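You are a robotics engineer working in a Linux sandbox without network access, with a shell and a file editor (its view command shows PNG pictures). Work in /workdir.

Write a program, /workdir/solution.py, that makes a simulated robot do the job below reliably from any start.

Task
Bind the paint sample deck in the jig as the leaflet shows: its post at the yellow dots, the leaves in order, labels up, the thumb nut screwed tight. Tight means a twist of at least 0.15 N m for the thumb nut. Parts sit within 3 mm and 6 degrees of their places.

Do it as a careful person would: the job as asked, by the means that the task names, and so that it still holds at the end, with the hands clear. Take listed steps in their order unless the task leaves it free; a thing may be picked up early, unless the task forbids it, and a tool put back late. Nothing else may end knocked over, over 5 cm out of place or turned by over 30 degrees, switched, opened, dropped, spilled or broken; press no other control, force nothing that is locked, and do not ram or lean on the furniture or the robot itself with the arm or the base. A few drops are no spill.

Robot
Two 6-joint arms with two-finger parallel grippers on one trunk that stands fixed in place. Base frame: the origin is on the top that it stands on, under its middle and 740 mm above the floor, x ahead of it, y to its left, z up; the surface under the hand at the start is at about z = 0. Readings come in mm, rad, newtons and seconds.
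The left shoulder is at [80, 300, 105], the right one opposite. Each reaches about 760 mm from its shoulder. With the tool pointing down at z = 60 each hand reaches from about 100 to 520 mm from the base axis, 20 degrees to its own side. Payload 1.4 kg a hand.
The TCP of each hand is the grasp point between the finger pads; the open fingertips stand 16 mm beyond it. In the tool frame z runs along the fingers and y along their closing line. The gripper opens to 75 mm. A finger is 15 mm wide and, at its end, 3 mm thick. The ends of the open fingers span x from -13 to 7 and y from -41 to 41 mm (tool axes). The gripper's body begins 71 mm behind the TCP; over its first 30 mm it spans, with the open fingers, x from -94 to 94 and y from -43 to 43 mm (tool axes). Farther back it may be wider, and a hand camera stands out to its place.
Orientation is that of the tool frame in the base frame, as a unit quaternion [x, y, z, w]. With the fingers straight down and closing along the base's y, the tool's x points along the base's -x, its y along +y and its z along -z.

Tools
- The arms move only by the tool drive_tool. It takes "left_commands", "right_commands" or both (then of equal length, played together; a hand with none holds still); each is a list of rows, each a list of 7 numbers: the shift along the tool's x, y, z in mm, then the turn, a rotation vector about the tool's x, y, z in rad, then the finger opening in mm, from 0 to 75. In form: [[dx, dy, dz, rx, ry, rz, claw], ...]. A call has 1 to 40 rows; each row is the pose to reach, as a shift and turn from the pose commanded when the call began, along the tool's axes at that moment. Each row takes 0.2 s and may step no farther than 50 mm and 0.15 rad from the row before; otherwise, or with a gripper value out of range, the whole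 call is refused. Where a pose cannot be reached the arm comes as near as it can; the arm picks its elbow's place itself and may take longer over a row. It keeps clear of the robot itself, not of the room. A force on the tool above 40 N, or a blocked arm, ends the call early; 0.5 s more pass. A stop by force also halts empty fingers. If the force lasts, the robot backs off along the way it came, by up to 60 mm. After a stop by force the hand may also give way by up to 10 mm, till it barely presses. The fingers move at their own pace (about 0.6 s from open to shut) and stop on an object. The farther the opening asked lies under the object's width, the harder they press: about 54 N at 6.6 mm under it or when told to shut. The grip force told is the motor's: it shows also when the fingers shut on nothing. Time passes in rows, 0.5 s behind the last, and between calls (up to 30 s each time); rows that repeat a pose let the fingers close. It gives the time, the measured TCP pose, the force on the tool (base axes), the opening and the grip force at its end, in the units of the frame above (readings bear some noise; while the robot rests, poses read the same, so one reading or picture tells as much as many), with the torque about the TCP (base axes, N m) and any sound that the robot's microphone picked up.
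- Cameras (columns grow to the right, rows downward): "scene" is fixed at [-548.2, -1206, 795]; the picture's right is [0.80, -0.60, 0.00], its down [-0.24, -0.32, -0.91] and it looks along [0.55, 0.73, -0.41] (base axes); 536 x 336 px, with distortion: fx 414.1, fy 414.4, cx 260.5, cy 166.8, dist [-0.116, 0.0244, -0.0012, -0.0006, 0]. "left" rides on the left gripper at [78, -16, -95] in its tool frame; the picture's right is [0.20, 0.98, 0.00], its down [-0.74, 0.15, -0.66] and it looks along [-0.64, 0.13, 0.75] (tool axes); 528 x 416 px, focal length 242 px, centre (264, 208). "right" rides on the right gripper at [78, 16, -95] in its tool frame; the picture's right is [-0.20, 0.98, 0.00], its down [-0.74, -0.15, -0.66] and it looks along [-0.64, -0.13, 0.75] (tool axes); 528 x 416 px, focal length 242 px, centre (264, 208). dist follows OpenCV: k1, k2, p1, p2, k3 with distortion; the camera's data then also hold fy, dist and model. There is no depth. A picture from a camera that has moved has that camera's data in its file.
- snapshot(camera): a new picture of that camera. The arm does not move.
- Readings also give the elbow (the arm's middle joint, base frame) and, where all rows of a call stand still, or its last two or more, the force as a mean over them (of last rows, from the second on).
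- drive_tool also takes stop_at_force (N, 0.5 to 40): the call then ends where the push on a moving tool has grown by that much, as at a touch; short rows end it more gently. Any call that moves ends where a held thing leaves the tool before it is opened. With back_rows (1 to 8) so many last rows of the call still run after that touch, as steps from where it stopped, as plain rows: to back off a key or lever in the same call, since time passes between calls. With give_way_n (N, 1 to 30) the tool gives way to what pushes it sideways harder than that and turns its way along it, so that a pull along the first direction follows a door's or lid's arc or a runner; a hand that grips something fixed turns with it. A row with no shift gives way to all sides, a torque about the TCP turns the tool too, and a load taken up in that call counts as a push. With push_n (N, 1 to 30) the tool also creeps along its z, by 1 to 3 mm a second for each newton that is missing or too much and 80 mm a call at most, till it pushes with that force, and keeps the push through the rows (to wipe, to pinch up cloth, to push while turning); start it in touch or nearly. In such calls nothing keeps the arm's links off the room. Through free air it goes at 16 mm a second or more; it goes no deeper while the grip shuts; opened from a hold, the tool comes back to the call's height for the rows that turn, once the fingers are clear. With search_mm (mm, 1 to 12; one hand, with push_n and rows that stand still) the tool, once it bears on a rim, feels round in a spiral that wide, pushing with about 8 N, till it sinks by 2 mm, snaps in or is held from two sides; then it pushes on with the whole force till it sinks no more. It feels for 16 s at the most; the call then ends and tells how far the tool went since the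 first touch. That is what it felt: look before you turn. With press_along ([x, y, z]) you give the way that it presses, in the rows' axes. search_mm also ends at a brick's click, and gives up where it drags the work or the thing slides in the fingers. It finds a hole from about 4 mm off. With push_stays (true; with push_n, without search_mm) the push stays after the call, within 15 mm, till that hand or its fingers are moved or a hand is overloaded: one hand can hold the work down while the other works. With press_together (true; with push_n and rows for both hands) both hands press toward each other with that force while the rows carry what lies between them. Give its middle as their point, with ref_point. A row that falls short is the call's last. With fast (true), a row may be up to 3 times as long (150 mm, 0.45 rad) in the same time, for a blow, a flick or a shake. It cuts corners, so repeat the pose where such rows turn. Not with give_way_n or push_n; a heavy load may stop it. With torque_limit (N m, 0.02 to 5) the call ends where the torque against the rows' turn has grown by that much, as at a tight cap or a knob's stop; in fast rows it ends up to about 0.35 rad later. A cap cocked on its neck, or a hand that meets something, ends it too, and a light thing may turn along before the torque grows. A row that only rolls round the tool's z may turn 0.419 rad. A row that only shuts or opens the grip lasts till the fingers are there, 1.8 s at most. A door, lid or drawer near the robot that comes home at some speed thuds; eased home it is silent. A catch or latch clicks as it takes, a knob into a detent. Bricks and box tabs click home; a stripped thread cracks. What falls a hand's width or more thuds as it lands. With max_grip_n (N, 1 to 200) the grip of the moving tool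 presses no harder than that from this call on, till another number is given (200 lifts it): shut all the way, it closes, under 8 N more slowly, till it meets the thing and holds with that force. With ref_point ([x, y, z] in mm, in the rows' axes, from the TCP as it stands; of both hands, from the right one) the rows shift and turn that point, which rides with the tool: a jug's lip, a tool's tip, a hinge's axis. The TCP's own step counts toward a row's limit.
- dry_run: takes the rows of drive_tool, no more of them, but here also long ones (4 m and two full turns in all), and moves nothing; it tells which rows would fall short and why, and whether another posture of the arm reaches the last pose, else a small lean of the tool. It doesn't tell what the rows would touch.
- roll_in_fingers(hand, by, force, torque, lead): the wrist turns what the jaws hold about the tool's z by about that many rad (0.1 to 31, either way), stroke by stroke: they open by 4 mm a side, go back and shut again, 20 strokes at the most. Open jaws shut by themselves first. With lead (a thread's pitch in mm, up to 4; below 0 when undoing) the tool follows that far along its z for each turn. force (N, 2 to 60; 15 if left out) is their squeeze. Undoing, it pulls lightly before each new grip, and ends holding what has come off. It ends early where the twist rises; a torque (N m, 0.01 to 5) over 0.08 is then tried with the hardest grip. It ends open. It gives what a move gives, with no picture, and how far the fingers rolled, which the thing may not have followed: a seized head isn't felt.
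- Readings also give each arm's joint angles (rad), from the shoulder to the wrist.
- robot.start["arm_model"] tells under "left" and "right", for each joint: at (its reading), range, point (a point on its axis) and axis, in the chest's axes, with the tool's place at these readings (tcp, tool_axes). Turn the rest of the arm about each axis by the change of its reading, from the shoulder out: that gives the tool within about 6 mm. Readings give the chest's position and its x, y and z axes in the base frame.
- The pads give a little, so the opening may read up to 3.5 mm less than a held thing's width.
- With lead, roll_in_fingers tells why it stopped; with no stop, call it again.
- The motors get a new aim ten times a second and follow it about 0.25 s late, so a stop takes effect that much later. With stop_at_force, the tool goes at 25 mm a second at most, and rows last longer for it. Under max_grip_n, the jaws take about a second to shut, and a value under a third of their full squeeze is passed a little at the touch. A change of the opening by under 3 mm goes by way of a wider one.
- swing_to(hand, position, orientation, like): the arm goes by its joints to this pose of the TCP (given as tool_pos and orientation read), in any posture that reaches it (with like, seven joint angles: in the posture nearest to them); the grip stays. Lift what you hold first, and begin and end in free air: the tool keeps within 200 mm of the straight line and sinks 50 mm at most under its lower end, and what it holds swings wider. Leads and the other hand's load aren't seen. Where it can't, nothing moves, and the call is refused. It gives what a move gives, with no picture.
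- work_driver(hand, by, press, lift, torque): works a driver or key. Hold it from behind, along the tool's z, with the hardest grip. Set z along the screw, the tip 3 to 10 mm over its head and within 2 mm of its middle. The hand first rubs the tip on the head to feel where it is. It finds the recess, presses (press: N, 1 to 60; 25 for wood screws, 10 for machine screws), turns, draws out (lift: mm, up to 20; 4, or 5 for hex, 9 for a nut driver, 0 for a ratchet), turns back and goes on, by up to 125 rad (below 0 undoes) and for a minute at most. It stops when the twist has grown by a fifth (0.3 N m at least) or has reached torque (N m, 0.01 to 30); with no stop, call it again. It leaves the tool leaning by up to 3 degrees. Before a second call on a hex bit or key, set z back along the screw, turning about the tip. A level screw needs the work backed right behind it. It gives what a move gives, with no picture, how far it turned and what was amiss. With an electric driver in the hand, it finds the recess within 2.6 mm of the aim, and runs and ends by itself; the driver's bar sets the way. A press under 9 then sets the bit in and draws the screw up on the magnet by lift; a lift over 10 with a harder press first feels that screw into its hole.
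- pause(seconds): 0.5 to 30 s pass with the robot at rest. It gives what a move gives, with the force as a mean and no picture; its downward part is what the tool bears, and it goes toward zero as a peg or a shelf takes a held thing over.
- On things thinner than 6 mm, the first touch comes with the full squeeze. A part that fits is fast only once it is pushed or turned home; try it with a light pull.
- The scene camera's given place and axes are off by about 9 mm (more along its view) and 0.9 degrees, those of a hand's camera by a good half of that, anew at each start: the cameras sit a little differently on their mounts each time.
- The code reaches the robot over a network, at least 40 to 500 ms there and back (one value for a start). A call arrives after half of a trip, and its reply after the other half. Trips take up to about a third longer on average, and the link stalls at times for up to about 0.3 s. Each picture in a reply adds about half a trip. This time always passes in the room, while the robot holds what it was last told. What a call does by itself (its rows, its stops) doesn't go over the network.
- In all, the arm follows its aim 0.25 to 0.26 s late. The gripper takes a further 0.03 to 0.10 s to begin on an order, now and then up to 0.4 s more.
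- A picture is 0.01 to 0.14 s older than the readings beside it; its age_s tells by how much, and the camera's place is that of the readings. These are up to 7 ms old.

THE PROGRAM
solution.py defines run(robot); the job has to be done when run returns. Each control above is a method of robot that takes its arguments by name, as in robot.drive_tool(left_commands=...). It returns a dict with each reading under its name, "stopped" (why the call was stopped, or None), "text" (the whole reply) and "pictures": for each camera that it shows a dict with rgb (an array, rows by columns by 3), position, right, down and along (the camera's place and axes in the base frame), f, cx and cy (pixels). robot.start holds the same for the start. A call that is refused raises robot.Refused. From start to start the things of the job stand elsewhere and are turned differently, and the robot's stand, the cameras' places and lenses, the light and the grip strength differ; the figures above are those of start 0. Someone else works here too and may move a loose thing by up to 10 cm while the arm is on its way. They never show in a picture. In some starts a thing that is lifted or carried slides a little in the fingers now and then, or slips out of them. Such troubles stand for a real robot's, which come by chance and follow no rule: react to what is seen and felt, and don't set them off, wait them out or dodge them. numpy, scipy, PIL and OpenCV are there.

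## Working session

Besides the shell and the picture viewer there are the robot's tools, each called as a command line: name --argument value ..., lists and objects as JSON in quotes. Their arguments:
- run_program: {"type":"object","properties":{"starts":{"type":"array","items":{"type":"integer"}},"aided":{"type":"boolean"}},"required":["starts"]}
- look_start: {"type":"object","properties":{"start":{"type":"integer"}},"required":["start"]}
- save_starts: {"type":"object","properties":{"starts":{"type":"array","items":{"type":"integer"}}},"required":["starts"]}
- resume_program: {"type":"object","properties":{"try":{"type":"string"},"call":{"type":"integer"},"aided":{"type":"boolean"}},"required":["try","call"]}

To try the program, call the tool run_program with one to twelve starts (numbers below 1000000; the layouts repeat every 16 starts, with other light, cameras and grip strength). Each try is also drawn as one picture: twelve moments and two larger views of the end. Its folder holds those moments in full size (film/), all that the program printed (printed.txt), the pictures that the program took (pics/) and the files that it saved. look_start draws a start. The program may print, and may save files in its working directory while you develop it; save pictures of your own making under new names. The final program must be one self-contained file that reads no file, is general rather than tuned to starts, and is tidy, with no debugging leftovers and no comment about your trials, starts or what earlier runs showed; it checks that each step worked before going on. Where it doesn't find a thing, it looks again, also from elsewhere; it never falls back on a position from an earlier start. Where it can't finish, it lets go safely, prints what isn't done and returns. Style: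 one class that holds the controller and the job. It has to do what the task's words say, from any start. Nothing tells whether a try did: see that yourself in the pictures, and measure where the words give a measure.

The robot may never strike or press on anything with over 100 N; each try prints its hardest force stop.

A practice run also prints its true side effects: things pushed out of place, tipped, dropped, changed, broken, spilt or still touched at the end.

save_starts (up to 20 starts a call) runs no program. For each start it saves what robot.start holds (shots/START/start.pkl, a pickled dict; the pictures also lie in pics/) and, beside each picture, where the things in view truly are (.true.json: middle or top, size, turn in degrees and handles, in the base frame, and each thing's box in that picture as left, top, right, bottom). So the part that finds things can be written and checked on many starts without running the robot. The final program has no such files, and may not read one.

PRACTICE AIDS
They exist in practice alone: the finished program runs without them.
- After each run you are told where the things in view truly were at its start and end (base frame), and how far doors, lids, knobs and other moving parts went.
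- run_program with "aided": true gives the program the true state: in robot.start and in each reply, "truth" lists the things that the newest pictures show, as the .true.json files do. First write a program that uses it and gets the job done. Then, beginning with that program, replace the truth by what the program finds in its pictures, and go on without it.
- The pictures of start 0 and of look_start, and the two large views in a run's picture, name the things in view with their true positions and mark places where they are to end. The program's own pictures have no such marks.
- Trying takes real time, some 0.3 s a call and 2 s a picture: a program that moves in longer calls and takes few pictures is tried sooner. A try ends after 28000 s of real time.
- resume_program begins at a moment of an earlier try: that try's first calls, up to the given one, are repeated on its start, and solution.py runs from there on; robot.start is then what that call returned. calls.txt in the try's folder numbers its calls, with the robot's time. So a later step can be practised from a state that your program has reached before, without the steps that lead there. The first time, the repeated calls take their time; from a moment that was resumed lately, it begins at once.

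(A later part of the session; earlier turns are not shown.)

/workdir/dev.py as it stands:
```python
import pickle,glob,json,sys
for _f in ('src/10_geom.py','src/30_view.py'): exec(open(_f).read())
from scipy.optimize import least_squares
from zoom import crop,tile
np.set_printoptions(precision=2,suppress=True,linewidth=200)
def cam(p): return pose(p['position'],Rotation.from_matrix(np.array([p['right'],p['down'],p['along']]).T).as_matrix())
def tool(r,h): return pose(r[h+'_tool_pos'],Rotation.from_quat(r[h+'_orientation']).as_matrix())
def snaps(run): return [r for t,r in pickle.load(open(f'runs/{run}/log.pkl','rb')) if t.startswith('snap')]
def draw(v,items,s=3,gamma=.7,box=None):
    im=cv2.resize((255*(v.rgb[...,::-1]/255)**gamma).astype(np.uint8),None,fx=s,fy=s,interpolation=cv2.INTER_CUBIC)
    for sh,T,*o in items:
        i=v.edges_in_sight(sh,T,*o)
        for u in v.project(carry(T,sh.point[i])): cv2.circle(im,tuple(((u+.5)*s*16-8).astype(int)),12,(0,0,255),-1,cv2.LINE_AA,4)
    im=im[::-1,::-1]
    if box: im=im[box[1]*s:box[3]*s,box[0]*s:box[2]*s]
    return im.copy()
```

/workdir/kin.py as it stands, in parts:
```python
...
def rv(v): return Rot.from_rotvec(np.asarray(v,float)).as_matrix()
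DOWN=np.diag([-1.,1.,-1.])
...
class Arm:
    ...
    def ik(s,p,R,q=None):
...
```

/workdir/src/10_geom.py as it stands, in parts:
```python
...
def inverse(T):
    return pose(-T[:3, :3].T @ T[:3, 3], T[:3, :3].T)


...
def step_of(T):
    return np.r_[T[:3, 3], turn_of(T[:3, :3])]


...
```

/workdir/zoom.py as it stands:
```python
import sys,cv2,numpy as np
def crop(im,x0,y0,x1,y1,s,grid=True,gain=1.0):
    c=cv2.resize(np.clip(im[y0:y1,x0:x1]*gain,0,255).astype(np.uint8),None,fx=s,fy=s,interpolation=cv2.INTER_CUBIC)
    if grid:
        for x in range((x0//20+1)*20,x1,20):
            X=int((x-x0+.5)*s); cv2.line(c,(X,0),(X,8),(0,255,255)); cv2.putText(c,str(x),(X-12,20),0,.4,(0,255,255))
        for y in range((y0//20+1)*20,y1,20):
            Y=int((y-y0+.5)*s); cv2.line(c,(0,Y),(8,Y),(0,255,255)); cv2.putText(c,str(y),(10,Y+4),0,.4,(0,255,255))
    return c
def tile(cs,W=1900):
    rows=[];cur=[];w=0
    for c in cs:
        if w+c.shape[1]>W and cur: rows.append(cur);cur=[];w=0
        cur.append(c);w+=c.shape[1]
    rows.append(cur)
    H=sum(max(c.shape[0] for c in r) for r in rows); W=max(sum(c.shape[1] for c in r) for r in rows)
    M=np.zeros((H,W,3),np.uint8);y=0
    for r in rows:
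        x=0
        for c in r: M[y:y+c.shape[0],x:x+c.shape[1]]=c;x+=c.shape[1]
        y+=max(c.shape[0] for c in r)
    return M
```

```bash
cd /workdir && cat bundle.py geo3.py geo5.py err2.py fr2.py && python3 - <<'E'
import pickle,json
st=pickle.load(open('shots/0/start.pkl','rb'))
print(st.keys())
print(st['arm_model'])
print(open(__import__('glob').glob('shots/0/pics/*scene*true.json')[0]).read()[:3000])
E
ls shots/0 shots/0/pics
```

```text
from dev import *
from scipy.sparse import lil_matrix
class Rec(Shape):
    def __init__(s): super().__init__(); s.C=[]; s.E=[]; s.fast=False
    def solid(s,c,tag='',spacing=3.):
        s.base=len(s.C); s.C+=list(np.asarray(c,float)); return s if Rec.quick else super().solid(c,tag,spacing)
    def mark(s,o,tag,spacing=3.):
        s.base=len(s.C); s.C+=list(np.asarray(o,float)); return s if Rec.quick else super().mark(o,tag,spacing)
    def edge(s,p,q,a,b,tag,spacing,smooth=False):
        C=np.array(s.C[s.base:]); i=s.base+np.linalg.norm(C-p,axis=1).argmin(); j=s.base+np.linalg.norm(C-q,axis=1).argmin()
        n=max(1,int(np.linalg.norm(q-p)/spacing)); s.E+=[(i,j,(k+.5)/n) for k in range(n)]
        super().edge(p,q,a,b,tag,spacing,smooth)
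Rec.quick=False
def corners(build,P):
    Rec.quick=True; C=np.array(build(P,Rec()).C); Rec.quick=False; return C
def bundle(build,P,free,obs,poses,prior,reaches,select=None,psig=3.,verbose=True):
    """obs: (view, pose id, fixed right factor, selector); poses: id->T; prior(id,T)->residuals"""
    P0=dict(P)
    for reach in reaches:
        sh=build(P,Rec()); E=np.array(sh.E); C0=corners(build,P)
        dC=np.array([corners(build,dict(P,**{k:P[k]+.01}))-C0 for k in free]).reshape(len(free),len(C0),3)/.01
        i,j,t=E[:,0].astype(int),E[:,1].astype(int),E[:,2:]
        dP=dC[:,i]*(1-t)+dC[:,j]*t
        ids=list(poses); n=len(free)+6*len(ids); H=np.zeros((n,n)); g=np.zeros(n); allr=[]; per={}
        for v,pid,F,sel in obs:
            T=poses[pid]@F; ix=v.edges_in_sight(sh,T)
            if sel: ix=sel(v,sh,T,ix)
            if len(ix)<3: continue
            q,nr,st=v.match(sh,T,ix,reach); X=carry(T,sh.point[ix]); r=((v.project(X)-q)*nr).sum(1)
            G=np.c_[nr,-(nr*X[:,:2]).sum(1)/X[:,2]]*(v.f/X[:,2:])
            Go=G@poses[pid][:3,:3]; Xo=carry(F,sh.point[ix])
            J=np.c_[np.einsum('knd,nd->nk',dP[:,ix],G@T[:3,:3]),Go,np.cross(Xo,Go)]
            w=np.clip(st/1.,0,1)**2/(1+(r/(.25*reach))**2)**2
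            k=np.r_[np.arange(len(free)),len(free)+6*ids.index(pid)+np.arange(6)]
            H[np.ix_(k,k)]+=J.T@(J*w[:,None]); g[k]+=J.T@(w*r); allr+=list(r[st>.5]); per.setdefault(pid,[]).extend(r[st>.5])
        for a,pid in enumerate(ids):
            k=len(free)+6*a+np.arange(6); r=prior(pid,poses[pid]); J=np.array([(prior(pid,poses[pid]@nudge(1e-4*e))-r)/1e-4 for e in np.eye(6)]).T
            H[np.ix_(k,k)]+=J.T@J; g[k]+=J.T@r
        for a,k in enumerate(free): H[a,a]+=1/psig**2; g[a]+=(P[k]-P0[k])/psig**2
        d=-np.linalg.solve(H,g)
        for a,k in enumerate(free): P[k]+=d[a]
        for a,pid in enumerate(ids): poses[pid]=poses[pid]@nudge(d[len(free)+6*a:][:6])
    if verbose: print('med',np.median(np.abs(allr)).round(3),{k:round(float(P[k]),2) for k in free})
    return {k:np.mean(np.abs(r)<.7) for k,r in per.items()}
from bundle import *
P=dict(xn=6.5,xn2=6.5,x0=-5,x1=-13,x2=-38,x3=-66,z0=16,z1=8,zk=-12,z2=-22,z3=-50,zc=-48,o0=2.,ok=5.5,oc=22,i0=0.,i3=2.5,y=0,gain=0)
def build(P,S):
    g=type('g',(),P)
    for s,tag in ((1,'L'),(-1,'R')):
        yin=lambda z:g.i0+(g.i3-g.i0)*(16-z)/70
        lv=lambda z,xf,o,xn=g.xn:[(xn,s*yin(z),z),(xf,s*yin(z),z),(xn,s*o,z),(xf,s*(yin(z)+1.5),z)]
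        sh=lambda c:np.array(c)+[0,s*(500+g.y),0]
        S.solid(sh(lv(g.z0,g.x0,g.o0)+[(g.x1,s*yin(g.z1),g.z1)]+lv(g.zk,g.x1+(g.x2-g.x1)*(g.zk-g.z1)/(g.z2-g.z1),g.ok)),tag)
        zc,oc=g.zc,g.oc
        S.solid(sh(lv(g.zk,g.x1+(g.x2-g.x1)*(g.zk-g.z1)/(g.z2-g.z1),g.ok)+[(g.xn2,s*oc,zc),(g.xn2,s*yin(zc),zc),(g.x3,s*yin(g.z3),g.z3),(g.x3+25,s*oc,zc)]),tag)
    return S
obs=[];poses={};nom={}
def sel(tag):
    def f(v,sh,T,ix):
        ix=ix[sh.tag[ix]==tag]; eye=inverse(T)[:3,3]; e=eye-sh.point[ix]
        ix=ix[((e*sh.face_a[ix]).sum(1)*(e*sh.face_b[ix]).sum(1)<0)&(sh.point[ix,2]>-42)]
        m=cv2.erode(v.outline(sh,T),disc(2)); u=v.project(carry(T,sh.point[ix])).round().astype(int)
        return ix[m[u[:,1],u[:,0]]==0]
    return f
def add(r,h,key,M=None):
    v=View(r['pictures'][h]); w=r[h+'_width']
    if key not in poses: nom[key]=inverse(cam(r['pictures'][h]))@tool(r,h); poses[key]=nom[key].copy()
    obs.append((v,key,pose((0,w/2-500,0)),sel('L'))); obs.append((v,key,pose((0,500-w/2,0)),sel('R')))
for s in range(16):
    r=pickle.load(open(f'shots/{s}/start.pkl','rb'))
    for h in ('left','right'): add(r,h,(s,h))
for s in (12,13):
    L=snaps(f'005_start{s}')
    for k in list(range(4))+[5,9,14]: add(L[k],'left',(s,'left'))
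    for k in list(range(31,35))+[38,44,50]: add(L[k],'right',(s,'right'))
def prior(k,T): return step_of(nom[k]@inverse(T))/[3,3,4,.006,.006,.006]

few=[o for o in obs if o[1][0] in (12,13)]; fp={k:poses[k] for k in poses if k[0] in (12,13)}
fr=[k for k in P if k not in('z0','z2','z3','zc','i0','gain')]
bundle(build,P,[],few,fp,prior,[25,25,20,15,10,10])
print(bundle(build,P,fr,few,fp,prior,[12,12,10,10,8,8,6,6,4,4,3,3,2.5,2.5,2,2,2]))
poses.update(fp)
bundle(build,P,[],obs,poses,prior,[25,25,20,15,10,10,6,4,3])
q=bundle(build,P,fr,obs,poses,prior,[4,3,3,2.5,2.5,2,2,2])
D=np.array([step_of(nom[k]@inverse(poses[k]))*[1,1,1,57.3,57.3,57.3] for k in poses]); print(D.mean(0),D.std(0)); print(np.array(list(q.values())))
print(D[24:28]); pickle.dump((P,poses),open('fing.pkl','wb'))
sh=build(P,Shape())
cv2.imwrite('v/a.png',tile([draw(obs[i][0],[(sh,poses[obs[i][1]]@obs[j][2]) for j in (i,i+1)],2,.5,(40,0,500,280)) for i in (0,6,66,len(obs)-8)]))
for v,key,F,sl in obs[64:]:
    T=poses[key]@F; ix=sl(v,sh,T,v.edges_in_sight(sh,T)); q,nr,st=v.match(sh,T,ix,5); X=carry(T,sh.point[ix]); r=((v.project(X)-q)*nr).sum(1)
    dy=((v.project(X+.1*T[:3,1])-v.project(X))*nr).sum(1)/.1; e=-r/dy; z=sh.point[ix,2]; out=np.abs(np.abs(sh.point[ix,1])-500)>3.3
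    print(key,'%.1f'%(500-abs(F[1,3])),'outer %.2f inner %.2f'%(np.median(e[out]),np.median(e[~out]) if (~out).any() else 9),end=' | ' if F[1,3]<0 else '\n')
from geo4 import *
W={'green':(325,160,-7),'red':(334,228,-7),'purple':(342,295,-7),'teal':(359,430,-7),'front':(317,-213,-90),'blue':(385,-213,-90),'back':(453,-213,-90),'yellow':(521,-213,-90)}
W13={'green':(311,159,-1),'red':(312,227,-1),'purple':(313,295,-1),'teal':(314,431,-1)}
def leaf(P,S):
    g=type('g',(),P)
    return S.solid(box((-g.L,g.L),(-g.W,g.W),(-3,0)),'rim',2).mark(ring(g.hx,0,0,g.hr,16),'hole').mark([(g.l0,g.lw,0),(g.l1,g.lw,0),(g.l1,-g.lw,0),(g.l0,-g.lw,0)],'label',2)
def back(P,S):
    g=type('g',(),P)
    return S.solid(box((-g.L,g.L),(-g.W,g.W),(-3,0)),'rim',2).solid(np.r_[ring(g.hx,0,0,g.pr),ring(g.hx,0,g.pc,g.pr),ring(g.hx,0,g.pz,g.pt)],'post',1.5)
PL=dict(L=75,W=23,hx=58,hr=3.8,l0=-68,l1=-40,lw=20); PB=dict(L=75,W=23,hx=58,pr=3,pc=34.5,pz=36,pt=2)
def get(lst):
    obs=[];poses={};nom={}
    for s,k,n in lst:
        h='left' if k<31 else 'right'; r=LL[s][k]; v=View(r['pictures'][h]); v.blocked=v.outline(hand(r[h+'_width']),FT[(s,h)],3)
        x,y,a=(W13[n] if s==13 and n in W13 else W[n])
        T=FT[(s,h)]@inverse(tool(r,h))@flat(x,y,21,np.radians(a)); key=(s,k,n); nom[key]=T; poses[key]=T; obs.append((v,key,np.eye(4),None))
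    return obs,poses,lambda k,T:step_of(inverse(nom[k])@T)/[10,10,10,.03,.03,.06]
LL={s:snaps(f'005_start{s}') for s in (12,13)}
rim=lambda v,sh,T,ix:ix[sh.tag[ix]=='rim']
obs,poses,prior=get([(s,k,n) for s in (12,13) for k,n in ((26,'green'),(27,'red'),(28,'purple'),(29,'teal'),(62,'blue'),(64,'yellow'),(30,'purple'),(30,'red'))])
bundle(leaf,PL,[],[o[:3]+(rim,) for o in obs],poses,prior,[14,12,10,8,8,6,6,4,4,3])
print(np.array(list(bundle(leaf,PL,[k for k in PL if k!='W'],obs,poses,prior,[8,8,6,6,4,4,3,3,2.5,2.5,2,2,2]).values())))
ims=[draw(obs[i][0],[(leaf(PL,Shape()),poses[obs[i][1]])],2,.7,(180,180,360,416)) for i in (0,2,4,6)]
obs,poses,prior=get([(s,k,'back') for s in (12,13) for k in (61,62,63,64,65,66)])
bundle(back,PB,[],[o[:3]+(rim,) for o in obs],poses,prior,[14,12,10,8,8,6,6,4,4,3])
print(np.array(list(bundle(back,PB,[k for k in PB if k not in 'WL'],obs,poses,prior,[6,6,4,4,3,3,2.5,2.5,2,2,2]).values())))
for i in (1,2,4,5):
    v=obs[i][0]; u=(527,415)-v.project(carry(poses[obs[i][1]],(58,0,18))).astype(int); b=(u[0]-30,u[1]-35,u[0]+30,u[1]+35)
    ims.append(draw(v,[(back(PB,Shape()),poses[obs[i][1]])],6,.7,b))
for k,p in ((57,(247,-178,20)),(58,(246,-292,18)),(59,(246,-292,15)),(60,(247,-178,18))):
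    r=LL[12][k]; v=View(r['pictures']['right']); u=(527,415)-v.project(carry(FT[(12,'right')]@inverse(tool(r,'right')),p)).astype(int)
    ims.append(draw(v,[],5,.7,(u[0]-35,u[1]-35,u[0]+35,u[1]+35)))
cv2.imwrite('v/a.png',tile(ims,1500))
from dev import *
from kin import Arm
FP,FT=pickle.load(open('fing.pkl','rb')); P,poses,q,info=pickle.load(open('jig.pkl','rb'))
for s in (12,13):
  st=pickle.load(open(f'shots/{s}/start.pkl','rb')); L=snaps(f'005_start{s}')
  for h in ('left','right'):
    A=Arm(st,h); ks=[k for k in poses if k[:2]==(s,h) and q[k]>.78]; M=inverse(cam(st['pictures'][h]))@tool(st,h)
    D=[]
    for k in ks:
        r=L[k[2]]; read=cam(r['pictures'][h])@M; qq=np.array(r[h+'_joint angles']); pv=tool(L[k[2]-1],h); d=step_of(inverse(pv)@read)
        qb=A.ik(*(lambda T:(T[:3,3],T[:3,:3]))(pv@nudge(.85*d)),qq)[0]
        p,R,J,Pt=A.fk(qq); lev=np.array([np.cross(J[3:,j],Pt[min(j+3,5)]*.5+p*.5-Pt[j])[2] for j in range(6)])/300
        D.append((read,J,np.clip((qq-qb)[A.free]/.006,-1,1),lev,poses[k]))
    for name,use in (('const',[]),('offs',[0]),('offs+rot',[0,1]),('+sag',[0,1,2]),('+play',[0,1,3]),('all',[0,1,2,3])):
        def res(x):
            o,m,g,b=[x[6*i:6*i+6]*(i in use) for i in range(4)]; W=flat(330+x[24],50+x[25],2.2+x[27],x[26]/57.3); r=[]
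            for read,J,sg,lev,Tc in D:
                e=J@np.radians(o+g*lev+b*sg); T=pose(read[:3,3]+e[:3],turn(e[3:])@read[:3,:3])
                if not use: T=pose(read[:3,3]+x[:3],turn(x[3:6]/57.3)@read[:3,:3])
                obs=W@inverse(Tc)@FT[(s,h)]@nudge(np.r_[m[:3]*0,m[3:]/57.3])
                r+=[np.r_[(obs[:3,3]-T[:3,3])/.5,turn_of(obs[:3,:3]@T[:3,:3].T)*57.3/.2]]
            return np.r_[np.ravel(r),x/np.r_[[2]*6,[.4]*6,[.5]*6,[.3]*6,20,20,5,1.5]]
        o=least_squares(res,np.zeros(28)); r=o.fun[:-28].reshape(-1,6)*[.5,.5,.5,.2,.2,.2]
        print(s,h,'%-9s'%name,r.std(0),*([] if name!='all' else ['\n   off',o.x[:6],'rot',o.x[9:12],'sag',o.x[13:17],'play',o.x[18:24],'W',o.x[24:]]))
from dev import *
from kin import Arm
s=13
st=pickle.load(open(f'shots/{s}/start.pkl','rb')); D=pickle.load(open(glob.glob(f'runs/007_start{s}/fr.pkl')[0],'rb'))
for h in ('left','right'):
    A=Arm(st,h); Q=np.array([r[h+'_joint angles'] for *_,r in D]); C=np.array([A.ik(*c[h],q)[0] for (c,*_),q in zip(D,Q)])
    tau=np.array([A.fk(q)[2].T@np.r_[np.array(r[h+'_wrist_force'])/1000,r[h+'_wrist_torque']] for q,(*_,r) in zip(Q,D)])
    Q=np.degrees(Q[:,A.free]); C=np.degrees(C[:,A.free]); S=(C-Q)
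    for j in range(6):
        k=np.polyfit(S[:90,j],tau[:90,j],1); print(h,j,'Nm/deg',k,'resid deg %.3f'%(np.std(tau[:90,j]-np.polyval(k,S[:90,j]))/abs(k[0])),end=' ')
        dQ=np.diff(Q[:,j]); m=(np.abs(dQ)>.15); x=S[1:,j]; sg=np.sign(dQ); pr=[(x[i]-x[i-1]) for i in range(1,len(x)) if m[i] and m[i-1] and sg[i]==sg[i-1]]
        mm=m[:89]; print('consecutive same-dir diff %.2f'%np.std(pr),'tau half %.2f std %.2f'%(np.mean(tau[1:90,j][mm]*sg[:89][mm]),np.std(tau[1:90,j][mm]*sg[:89][mm])))
    if h=='left': print(np.c_[Q[20:40,0],S[20:40,0],tau[20:40,0],Q[20:40,2],S[20:40,2],tau[20:40,2]])
dict_keys(['stopped', 'text', 'time_s', 'left_tool_pos', 'left_orientation', 'left_wrist_force', 'left_wrist_torque', 'left_width', 'left_gripper_force', 'left_joint angles', 'left_elbow', 'right_tool_pos', 'right_orientation', 'right_wrist_force', 'right_wrist_torque', 'right_width', 'right_gripper_force', 'right_joint angles', 'right_elbow', 'chest position', 'chest axes', 'pictures', 'arm_model'])
{'left': {'at': [0.00803, 0.4311, 0.0, 1.33727, 1.3809, 1.56312, 0.0089], 'range': [[-2.58309, 3.01942], [-1.53589, 2.05949], [0.0, 0.0], [0.03491, 3.05433], [-1.53589, 1.53589], [0.03491, 3.10669], [-2.05949, 2.05949]], 'point': [[60.0, 300.0, -40.9], [80.0, 299.8, 0.0], [80.0, 299.8, 0.0], [190.3, 298.9, 239.9], [442.3, 296.9, 250.6], [481.2, 296.6, 176.3], [441.5, 296.7, 141.3]], 'axis': [[0.0, 0.0, -1.0], [0.008, 1.0, 0.0], [0.0, 0.0, 0.0], [0.008, 1.0, 0.0], [0.008, 1.0, 0.0], [0.9999, -0.008, -0.0079], [0.0079, 0.0077, 0.9999]], 'slides': [False, False, False, False, False, False, False], 'tcp': [396.4, 295.6, 10.6], 'tool_axes': [[-1.0, -0.0009, 0.0079], [-0.001, 1.0, -0.0077], [-0.0079, -0.0077, -0.9999]]}, 'right': {'at': [0.0089, 0.44192, 0.0, 1.28386, 1.42454, 1.56347, 0.00838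], 'range': [[-2.58309, 3.01942], [-1.53589, 2.05949], [0.0, 0.0], [0.03491, 3.05433], [-1.53589, 1.53589], [0.03491, 3.10669], [-2.05949, 2.05949]], 'point': [[60.0, -300.0, -40.9], [80.0, -299.8, 0.0], [80.0, -299.8, 0.0], [192.9, -298.8, 238.7], [444.2, -296.5, 260.1], [483.1, -296.2, 185.8], [443.3, -296.3, 150.8]], 'axis': [[0.0, 0.0, 1.0], [-0.0089, 1.0, 0.0], [0.0, 0.0, 0.0], [-0.0089, 1.0, 0.0], [-0.0089, 1.0, 0.0], [-0.9999, -0.0089, 0.0087], [-0.0087, 0.0073, -0.9999]], 'slides': [False, False, False, False, False, False, False], 'tcp': [398.1, -295.4, 20.2], 'tool_axes': [[-1.0, -0.0006, 0.0087], [-0.0005, 1.0, 0.0073], [-0.0087, 0.0073, -0.9999]]}}
{"time_s": 0.0, "things": [{"name": "binding jig", "centre": [330.0, 50.0, 31.0], "size": [90.0, 190.0, 61.0], "yaw": -90.0, "tilt": 0, "foot_top_z": [0.0, 61.0], "box": [221, 176, 254, 200]}, {"name": "back cover", "centre": [594.0, -219.0, 20.0], "size": [46.0, 150.0, 39.0], "yaw": 169.0, "tilt": 0, "foot_top_z": [0.0, 39.0], "box": [322, 188, 347, 199]}, {"name": "purple sample leaf", "centre": [282.0, 293.0, 20.0], "size": [46.0, 150.0, 3.0], "yaw": -80.0, "tilt": 0, "foot_top_z": [18.0, 21.0], "box": [190, 162, 222, 176]}, {"name": "blue sample leaf", "centre": [385.0, -213.0, 20.0], "size": [46.0, 150.0, 3.0], "yaw": 180.0, "tilt": 0, "foot_top_z": [18.0, 21.0], "box": [281, 197, 310, 215]}, {"name": "teal sample leaf", "centre": [260.0, 427.0, 20.0], "size": [46.0, 150.0, 3.0], "yaw": -80.0, "tilt": 0, "foot_top_z": [18.0, 21.0], "box": [173, 154, 203, 167]}, {"name": "green sample leaf", "centre": [305.0, 159.0, 20.0], "size": [46.0, 150.0, 3.0], "yaw": -80.0, "tilt": 0, "foot_top_z": [18.0, 21.0], "box": [210, 171, 243, 186]}, {"name": "yellow sample leaf", "centre": [521.0, -213.0, 20.0], "size": [46.0, 150.0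, 3.0], "yaw": 180.0, "tilt": 0, "foot_top_z": [18.0, 21.0], "box": [307, 188, 335, 202]}, {"name": "orange sample leaf", "centre": [271.0, 360.0, 20.0], "size": [46.0, 150.0, 3.0], "yaw": -80.0, "tilt": 0, "foot_top_z": [18.0, 21.0], "box": [181, 159, 212, 171]}, {"name": "red sample leaf", "centre": [293.0, 226.0, 20.0], "size": [46.0, 150.0, 3.0], "yaw": -80.0, "tilt": 0, "foot_top_z": [18.0, 21.0], "box": [199, 167, 232, 180]}, {"name": "front cover", "centre": [317.0, -213.0, 20.0], "size": [46.0, 150.0, 3.0], "yaw": 180.0, "tilt": 0, "foot_top_z": [18.0, 21.0], "box": [267, 202, 302, 223]}, {"name": "thumb nut", "centre": [239.0, -223.0, 15.0], "size": [26.0, 26.0, 13.0], "yaw": -122.0, "tilt": 0, "foot_top_z": [8.0, 21.0], "box": [266, 218, 273, 224]}, {"name": "cover board", "centre": [385.0, -213.0, 12.0], "size": [340.0, 170.0, 24.0], "yaw": 180.0, "tilt": 0, "foot_top_z": [0.0, 24.0], "box": [260, 192, 336, 236]}, {"name": "leaf board", "centre": [282.0, 293.0, 9.0], "size": [340.0, 170.0, 18.0], "yaw": -80.0, "tilt": 0, "foot_top_z": [0.0, 18.0], "box": [171, 158, 246, 191]}, {"name": "blue printed t-shirt", "centre": [415.0, -437.0, 37.0], "corners": [[312.0, -391.0, 6.0], [405.0, -541.0, 11.0], [529.0, -462.0, 9.0], [443.0, -355.0, 15.0]], "top_z": 117.0, "own_corners": [[335.0, -445.0, 6.0], [408.0, -429.0, 5.0], [461.0, -537.0, 5.0], [359.0, -367.0, 5.0]], "lies_open": 0.2, "neck": [507.0, -461.0, 6.0], "box": [322, 201, 379, 240]}, {"name": "shirt tub", "centre": [420.0, -450.0, 45.0], "size": [215.0, 275.0, 90.0], "yaw": -90.0, "tilt": 0, "foot_top_z": [0.0, 90.0], "box": [303, 191, 403, 264]}, {"name": "sample deck leaflet", "centre": [558.0, 125.0, 133.0], "size": [420.0, 193.0, 265.0], "yaw": -87.0, "tilt": 0, "foot_top_z": [0.0, 265.0], "box": [233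, 103, 325, 193]}]}
shots/0:
pics
start.pkl

shots/0/pics:
000_left.json
000_left.png
000_left.true.json
000_right.json
000_right.png
000_right.true.json
000_scene.json
000_scene.png
000_scene.true.json
```

View /workdir/start0/pics/000_scene.png

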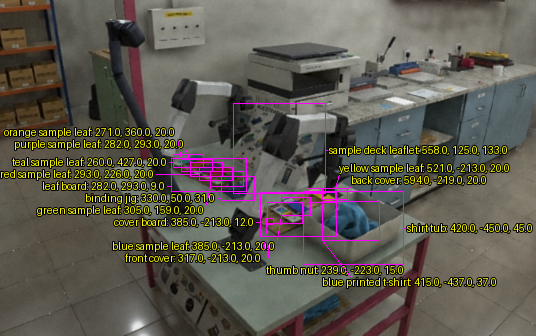

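```bash
cd /workdir && ls runs/ runs/005_start12/pics | head -30 && python3 - <<'E'
from dev import *
L=snaps('005_start12')
ims=[]
for k in (5,14,26,30,38,57,61,64):
    h='left' if k<31 else 'right'
    im=L[k]['pictures'][h]['rgb'][::-1,::-1,::-1].copy(); cv2.putText(im,str(k)+' '+str(np.round(L[k][h+'_tool_pos'])),(5,15),0,.5,(0,255,255)); ims.append(im)
cv2.imwrite('v/a.png',tile(ims,2200))
E
```

```text
runs/:
002_start1
003_start12
004_start12
005_start12
005_start13
006_start13
007_start12
007_start13

runs/005_start12/pics:
000_left.json
000_left.png
000_right.json
000_right.png
000_scene.json
000_scene.png
003_left.json
003_left.png
006_left.json
006_left.png
008_left.json
008_left.png
010_left.json
010_left.png
013_left.json
013_left.png
015_left.json
015_left.png
017_left.json
```

View /workdir/v/a.png

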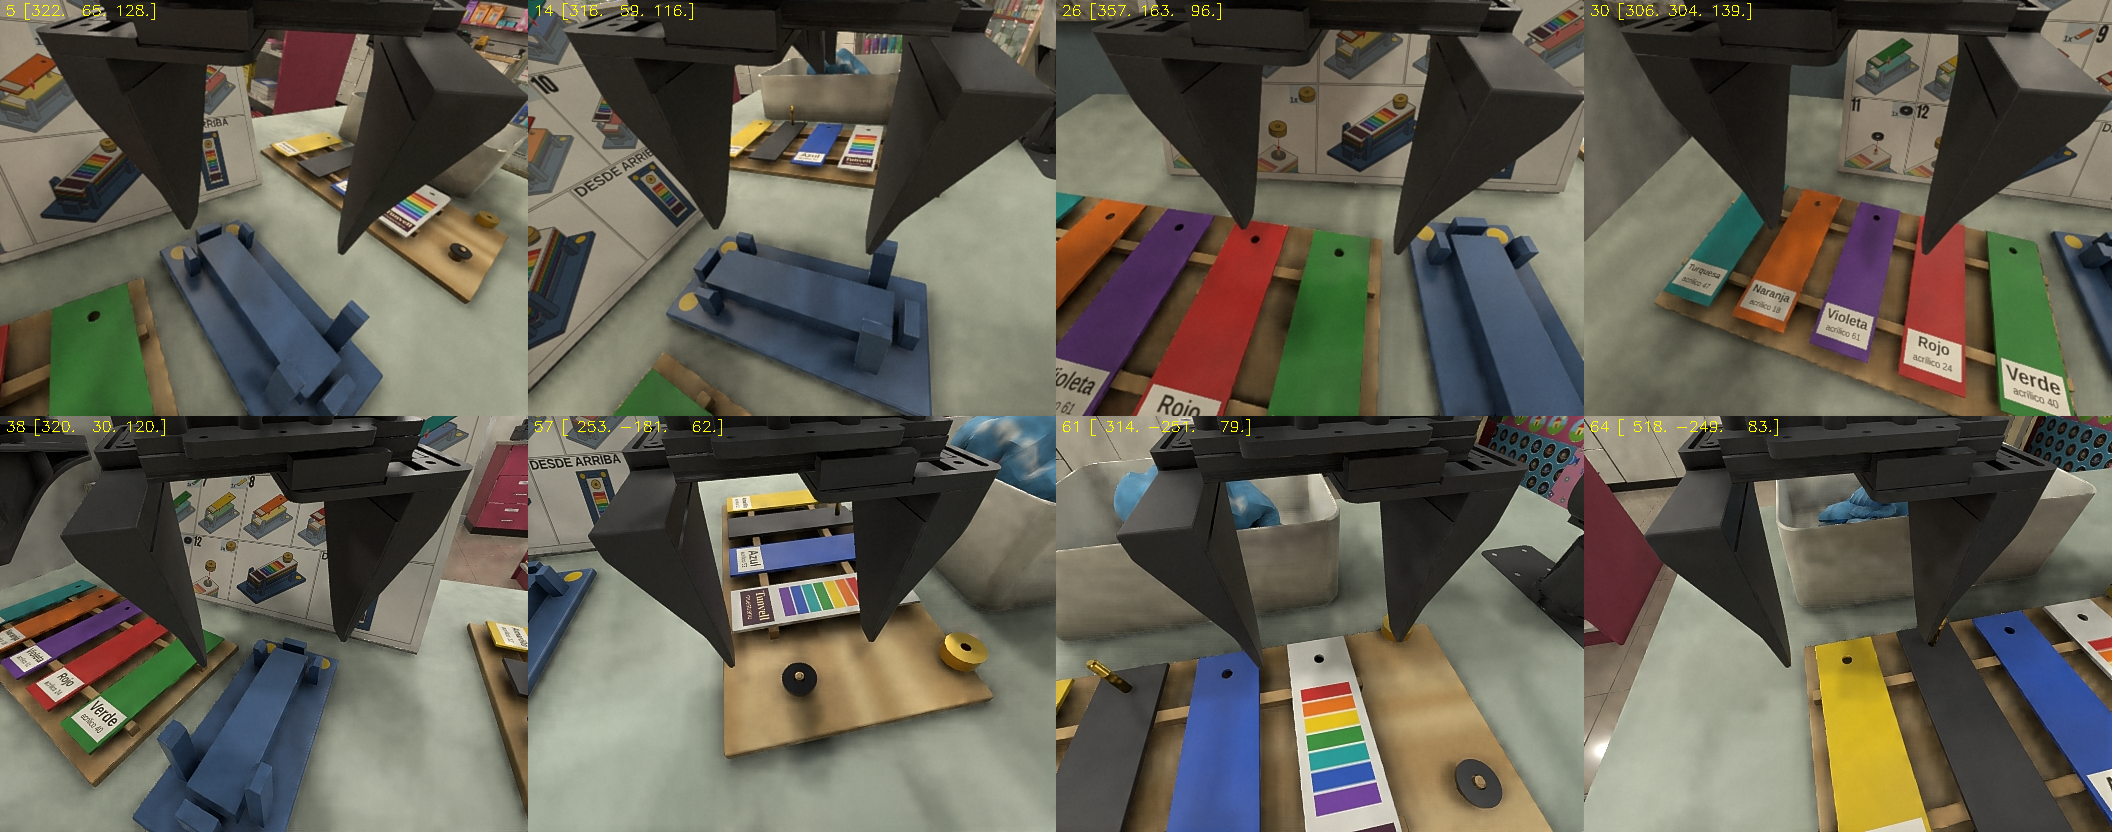

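```bash
cd /workdir && python3 fr2.py | head -14; python3 - <<'E'
from dev import *
from kin import Arm
np.set_printoptions(precision=4,suppress=True)
L=snaps('005_start12'); st=pickle.load(open('shots/12/start.pkl','rb'))
r=L[10]; print(r['left_tool_pos'],r['left_orientation'],r['left_joint angles'],{k:v for k,v in r['pictures']['left'].items() if k!='rgb'})
A=Arm(st,'left')
for r in L[4:12]:
    M=inverse(tool(r,'left'))@cam(r['pictures']['left']); T=tool(r,'left')
    q=A.ik(T[:3,3],T[:3,:3],r['left_joint angles'])[0]
    print(step_of(M),np.degrees(q-r['left_joint angles']).round(2))
E
cat tab.py; python3 - <<'E'
import json,glob
for s in range(16):
    t=json.load(open(f'/workdir/shots/{s}/pics/000_scene.true.json'))['things']
    print(s,[(x['name'][:6],x.get('foot_top_z')) for x in t if x['name'] in('binding jig','leaf board')])
E
```

```text
left 0 Nm/deg [-0.71  0.05] resid deg 0.324 consecutive same-dir diff 0.13 tau half -0.20 std 0.22
left 1 Nm/deg [0.7  0.28] resid deg 0.576 consecutive same-dir diff 0.27 tau half 0.46 std 0.42
left 2 Nm/deg [-2.02  0.09] resid deg 0.389 consecutive same-dir diff 0.32 tau half -1.38 std 0.69
left 3 Nm/deg [1.81 0.06] resid deg 0.439 consecutive same-dir diff 0.32 tau half 0.89 std 0.59
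left 4 Nm/deg [-0.03  0.01] resid deg 3.662 consecutive same-dir diff 0.18 tau half -0.01 std 0.11
left 5 Nm/deg [-0.07  0.02] resid deg 1.482 consecutive same-dir diff 0.19 tau half -0.04 std 0.10
[[31.63  0.24 -0.34 66.18  0.6  -1.99]
 [31.63  0.    0.12 66.41 -0.11  0.49]
 [31.51  0.22 -0.11 66.29 -0.18  0.76]
 [31.63  0.28 -0.09 65.89 -0.64  0.96]
 [31.63  0.21  0.22 65.89 -1.03  0.54]
 [31.8   0.29 -0.65 65.6  -0.27  1.77]
 [31.91  0.2  -0.15 65.6   0.13  0.78]
 [32.09  0.21 -0.23 65.6   0.95 -1.11]
[358.9, 31.8, 115.7] [0.183, 0.981, 0.038, 0.055] [0.742, 0.656, 0.0, 0.977, 1.454, 1.693, 0.37] {'position': array([269.4,  40.2, 200.7]), 'right': array([0.1606, 0.9844, 0.0726]), 'down': array([ 0.6594, -0.1617,  0.7343]), 'along': array([ 0.7344, -0.07  , -0.6751]), 'f': 241.6, 'cx': 264.0, 'cy': 208.0, 'age_s': 0.118}
[ 78.1865 -16.3782 -94.6419  -0.6023  -0.4875   1.3033] [-0.04  0.05  0.   -0.12  0.11 -0.19 -0.1 ]
[ 77.8314 -15.9973 -94.6692  -0.598   -0.4884   1.3048] [ 0.01  0.01  0.    0.01 -0.07  0.07  0.13]
[ 77.4939 -16.1849 -94.7119  -0.5987  -0.4873   1.3041] [-0.02 -0.06  0.    0.15 -0.08 -0.07  0.02]
[ 77.8005 -16.1999 -94.7093  -0.6002  -0.4878   1.3052] [-0.04  0.05  0.    0.03 -0.03 -0.1   0.02]
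[ 78.218  -16.3051 -94.6382  -0.5995  -0.489    1.3031] [ 0.09  0.01  0.   -0.05  0.    0.04  0.  ]
[ 77.8039 -15.9629 -94.6228  -0.5987  -0.4887   1.303 ] [ 0.02  0.07  0.   -0.16  0.09  0.02 -0.01]
[ 78.0286 -15.8913 -94.6827  -0.598   -0.4889   1.3046] [ 0.05  0.11  0.   -0.1   0.06  0.03  0.04]
[ 78.2398 -16.0444 -94.4362  -0.5993  -0.4893   1.3046] [-0.05  0.1   0.   -0.01  0.07 -0.    0.07]
import json,pickle,sys
for s in range(16):
    T={}
    for c in ['scene','left','right']:
        for t in json.load(open(f'shots/{s}/pics/000_{c}.true.json'))['things']:
            T.setdefault(t['name'],t)
    d=pickle.load(open(f'shots/{s}/start.pkl','rb'))
    print('== start',s,'scene',d['pictures']['scene']['position'],d['pictures']['scene']['rgb'].shape,d['pictures']['scene']['f'],'L',d['left_tool_pos'],'R',d['right_tool_pos'], d['pictures']['left']['rgb'].shape,d['pictures']['left']['f'],d['chest position'])
    for n in sorted(T):
        t=T[n]
        print('   %-22s'%n,t['centre'],t.get('size'),t.get('yaw'),t.get('tilt'),t.get('foot_top_z'), {k:v for k,v in t.items() if k not in ('name','centre','size','yaw','tilt','foot_top_z','box','corners','own_corners','neck','lies_open','top_z')} or '')
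0 [('bindin', [0.0, 61.0]), ('leaf b', [0.0, 18.0])]
1 [('bindin', [0.0, 61.0]), ('leaf b', [0.0, 18.0])]
2 [('bindin', [0.0, 61.0]), ('leaf b', [0.0, 18.0])]
3 [('bindin', [0.0, 61.0]), ('leaf b', [0.0, 18.0])]
4 [('bindin', [0.0, 61.0]), ('leaf b', [0.0, 18.0])]
5 [('bindin', [0.0, 61.0]), ('leaf b', [0.0, 18.0])]
6 [('bindin', [0.0, 61.0]), ('leaf b', [0.0, 18.0])]
7 [('bindin', [0.0, 61.0]), ('leaf b', [0.0, 18.0])]
8 [('bindin', [0.0, 61.0]), ('leaf b', [0.0, 18.0])]
9 [('bindin', [0.0, 61.0]), ('leaf b', [0.0, 18.0])]
10 [('bindin', [0.0, 61.0]), ('leaf b', [0.0, 18.0])]
11 [('bindin', [0.0, 61.0]), ('leaf b', [0.0, 18.0])]
12 [('bindin', [0.0, 61.0]), ('leaf b', [0.0, 18.0])]
13 [('bindin', [0.0, 61.0]), ('leaf b', [0.0, 18.0])]
14 [('bindin', [0.0, 61.0]), ('leaf b', [0.0, 18.0])]
15 [('bindin', [0.0, 61.0]), ('leaf b', [0.0, 18.0])]
```

```bash
cd /workdir && df -h . | tail -1 && python3 - <<'E'
from kin import *
st=pickle.load(open('shots/0/start.pkl','rb')); A=Arm(st,'right')
print('rows z, cols radius of TCP; entry = feasible pitch range (3 deg joint margin)')
A.rng=A.rng+np.radians([3,-3]); A.rng[2]=0
rs=[100,150,200,250,300,350,400,430,460,500,550,600]
print('    ',*['%8d'%r for r in rs])
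for z in (15,50,80,110,140,180,240):
    row=[]
    for r in rs:
        ok=[p for p in range(-30,61,5) if A.ik(np.array([60+r,-300,z]),rv([0,-np.radians(p),0])@DOWN)[1]<.5]
        row.append('%8s'%(f'{ok[0]}..{ok[-1]}' if ok else '-'))
    print('%4d'%z,*row)
E
```

```text
/dev/vda        252G  1.6G   80G   2% /
rows z, cols radius of TCP; entry = feasible pitch range (3 deg joint margin)
          100      150      200      250      300      350      400      430      460      500      550      600
  15  -30..35  -30..45  -30..50  -30..55  -25..60  -15..60  -10..60   -5..60    0..60   10..60   20..60   35..60
  50  -30..40  -30..50  -30..60  -25..60  -20..60  -10..60   -5..60    0..60    5..60   15..60   25..60   35..60
  80  -30..45  -30..55  -25..60  -20..60  -15..60   -5..60    0..60    5..60   10..60   15..60   25..60   40..60
 110  -15..50  -15..55  -15..60  -10..60   -5..60    0..60    5..60   10..60   10..60   20..60   30..60   40..60
 140    5..55   -5..60   -5..60   -5..60    0..60    5..60   10..60   10..60   15..60   25..60   35..60   45..60
 180   25..60   10..60    5..60    5..60   10..60   10..60   15..60   20..60   20..60   30..60   40..60   50..60
 240   40..60   30..60   25..60   20..60   20..60   20..60   25..60   30..60   30..60   40..60   45..60   55..60
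```

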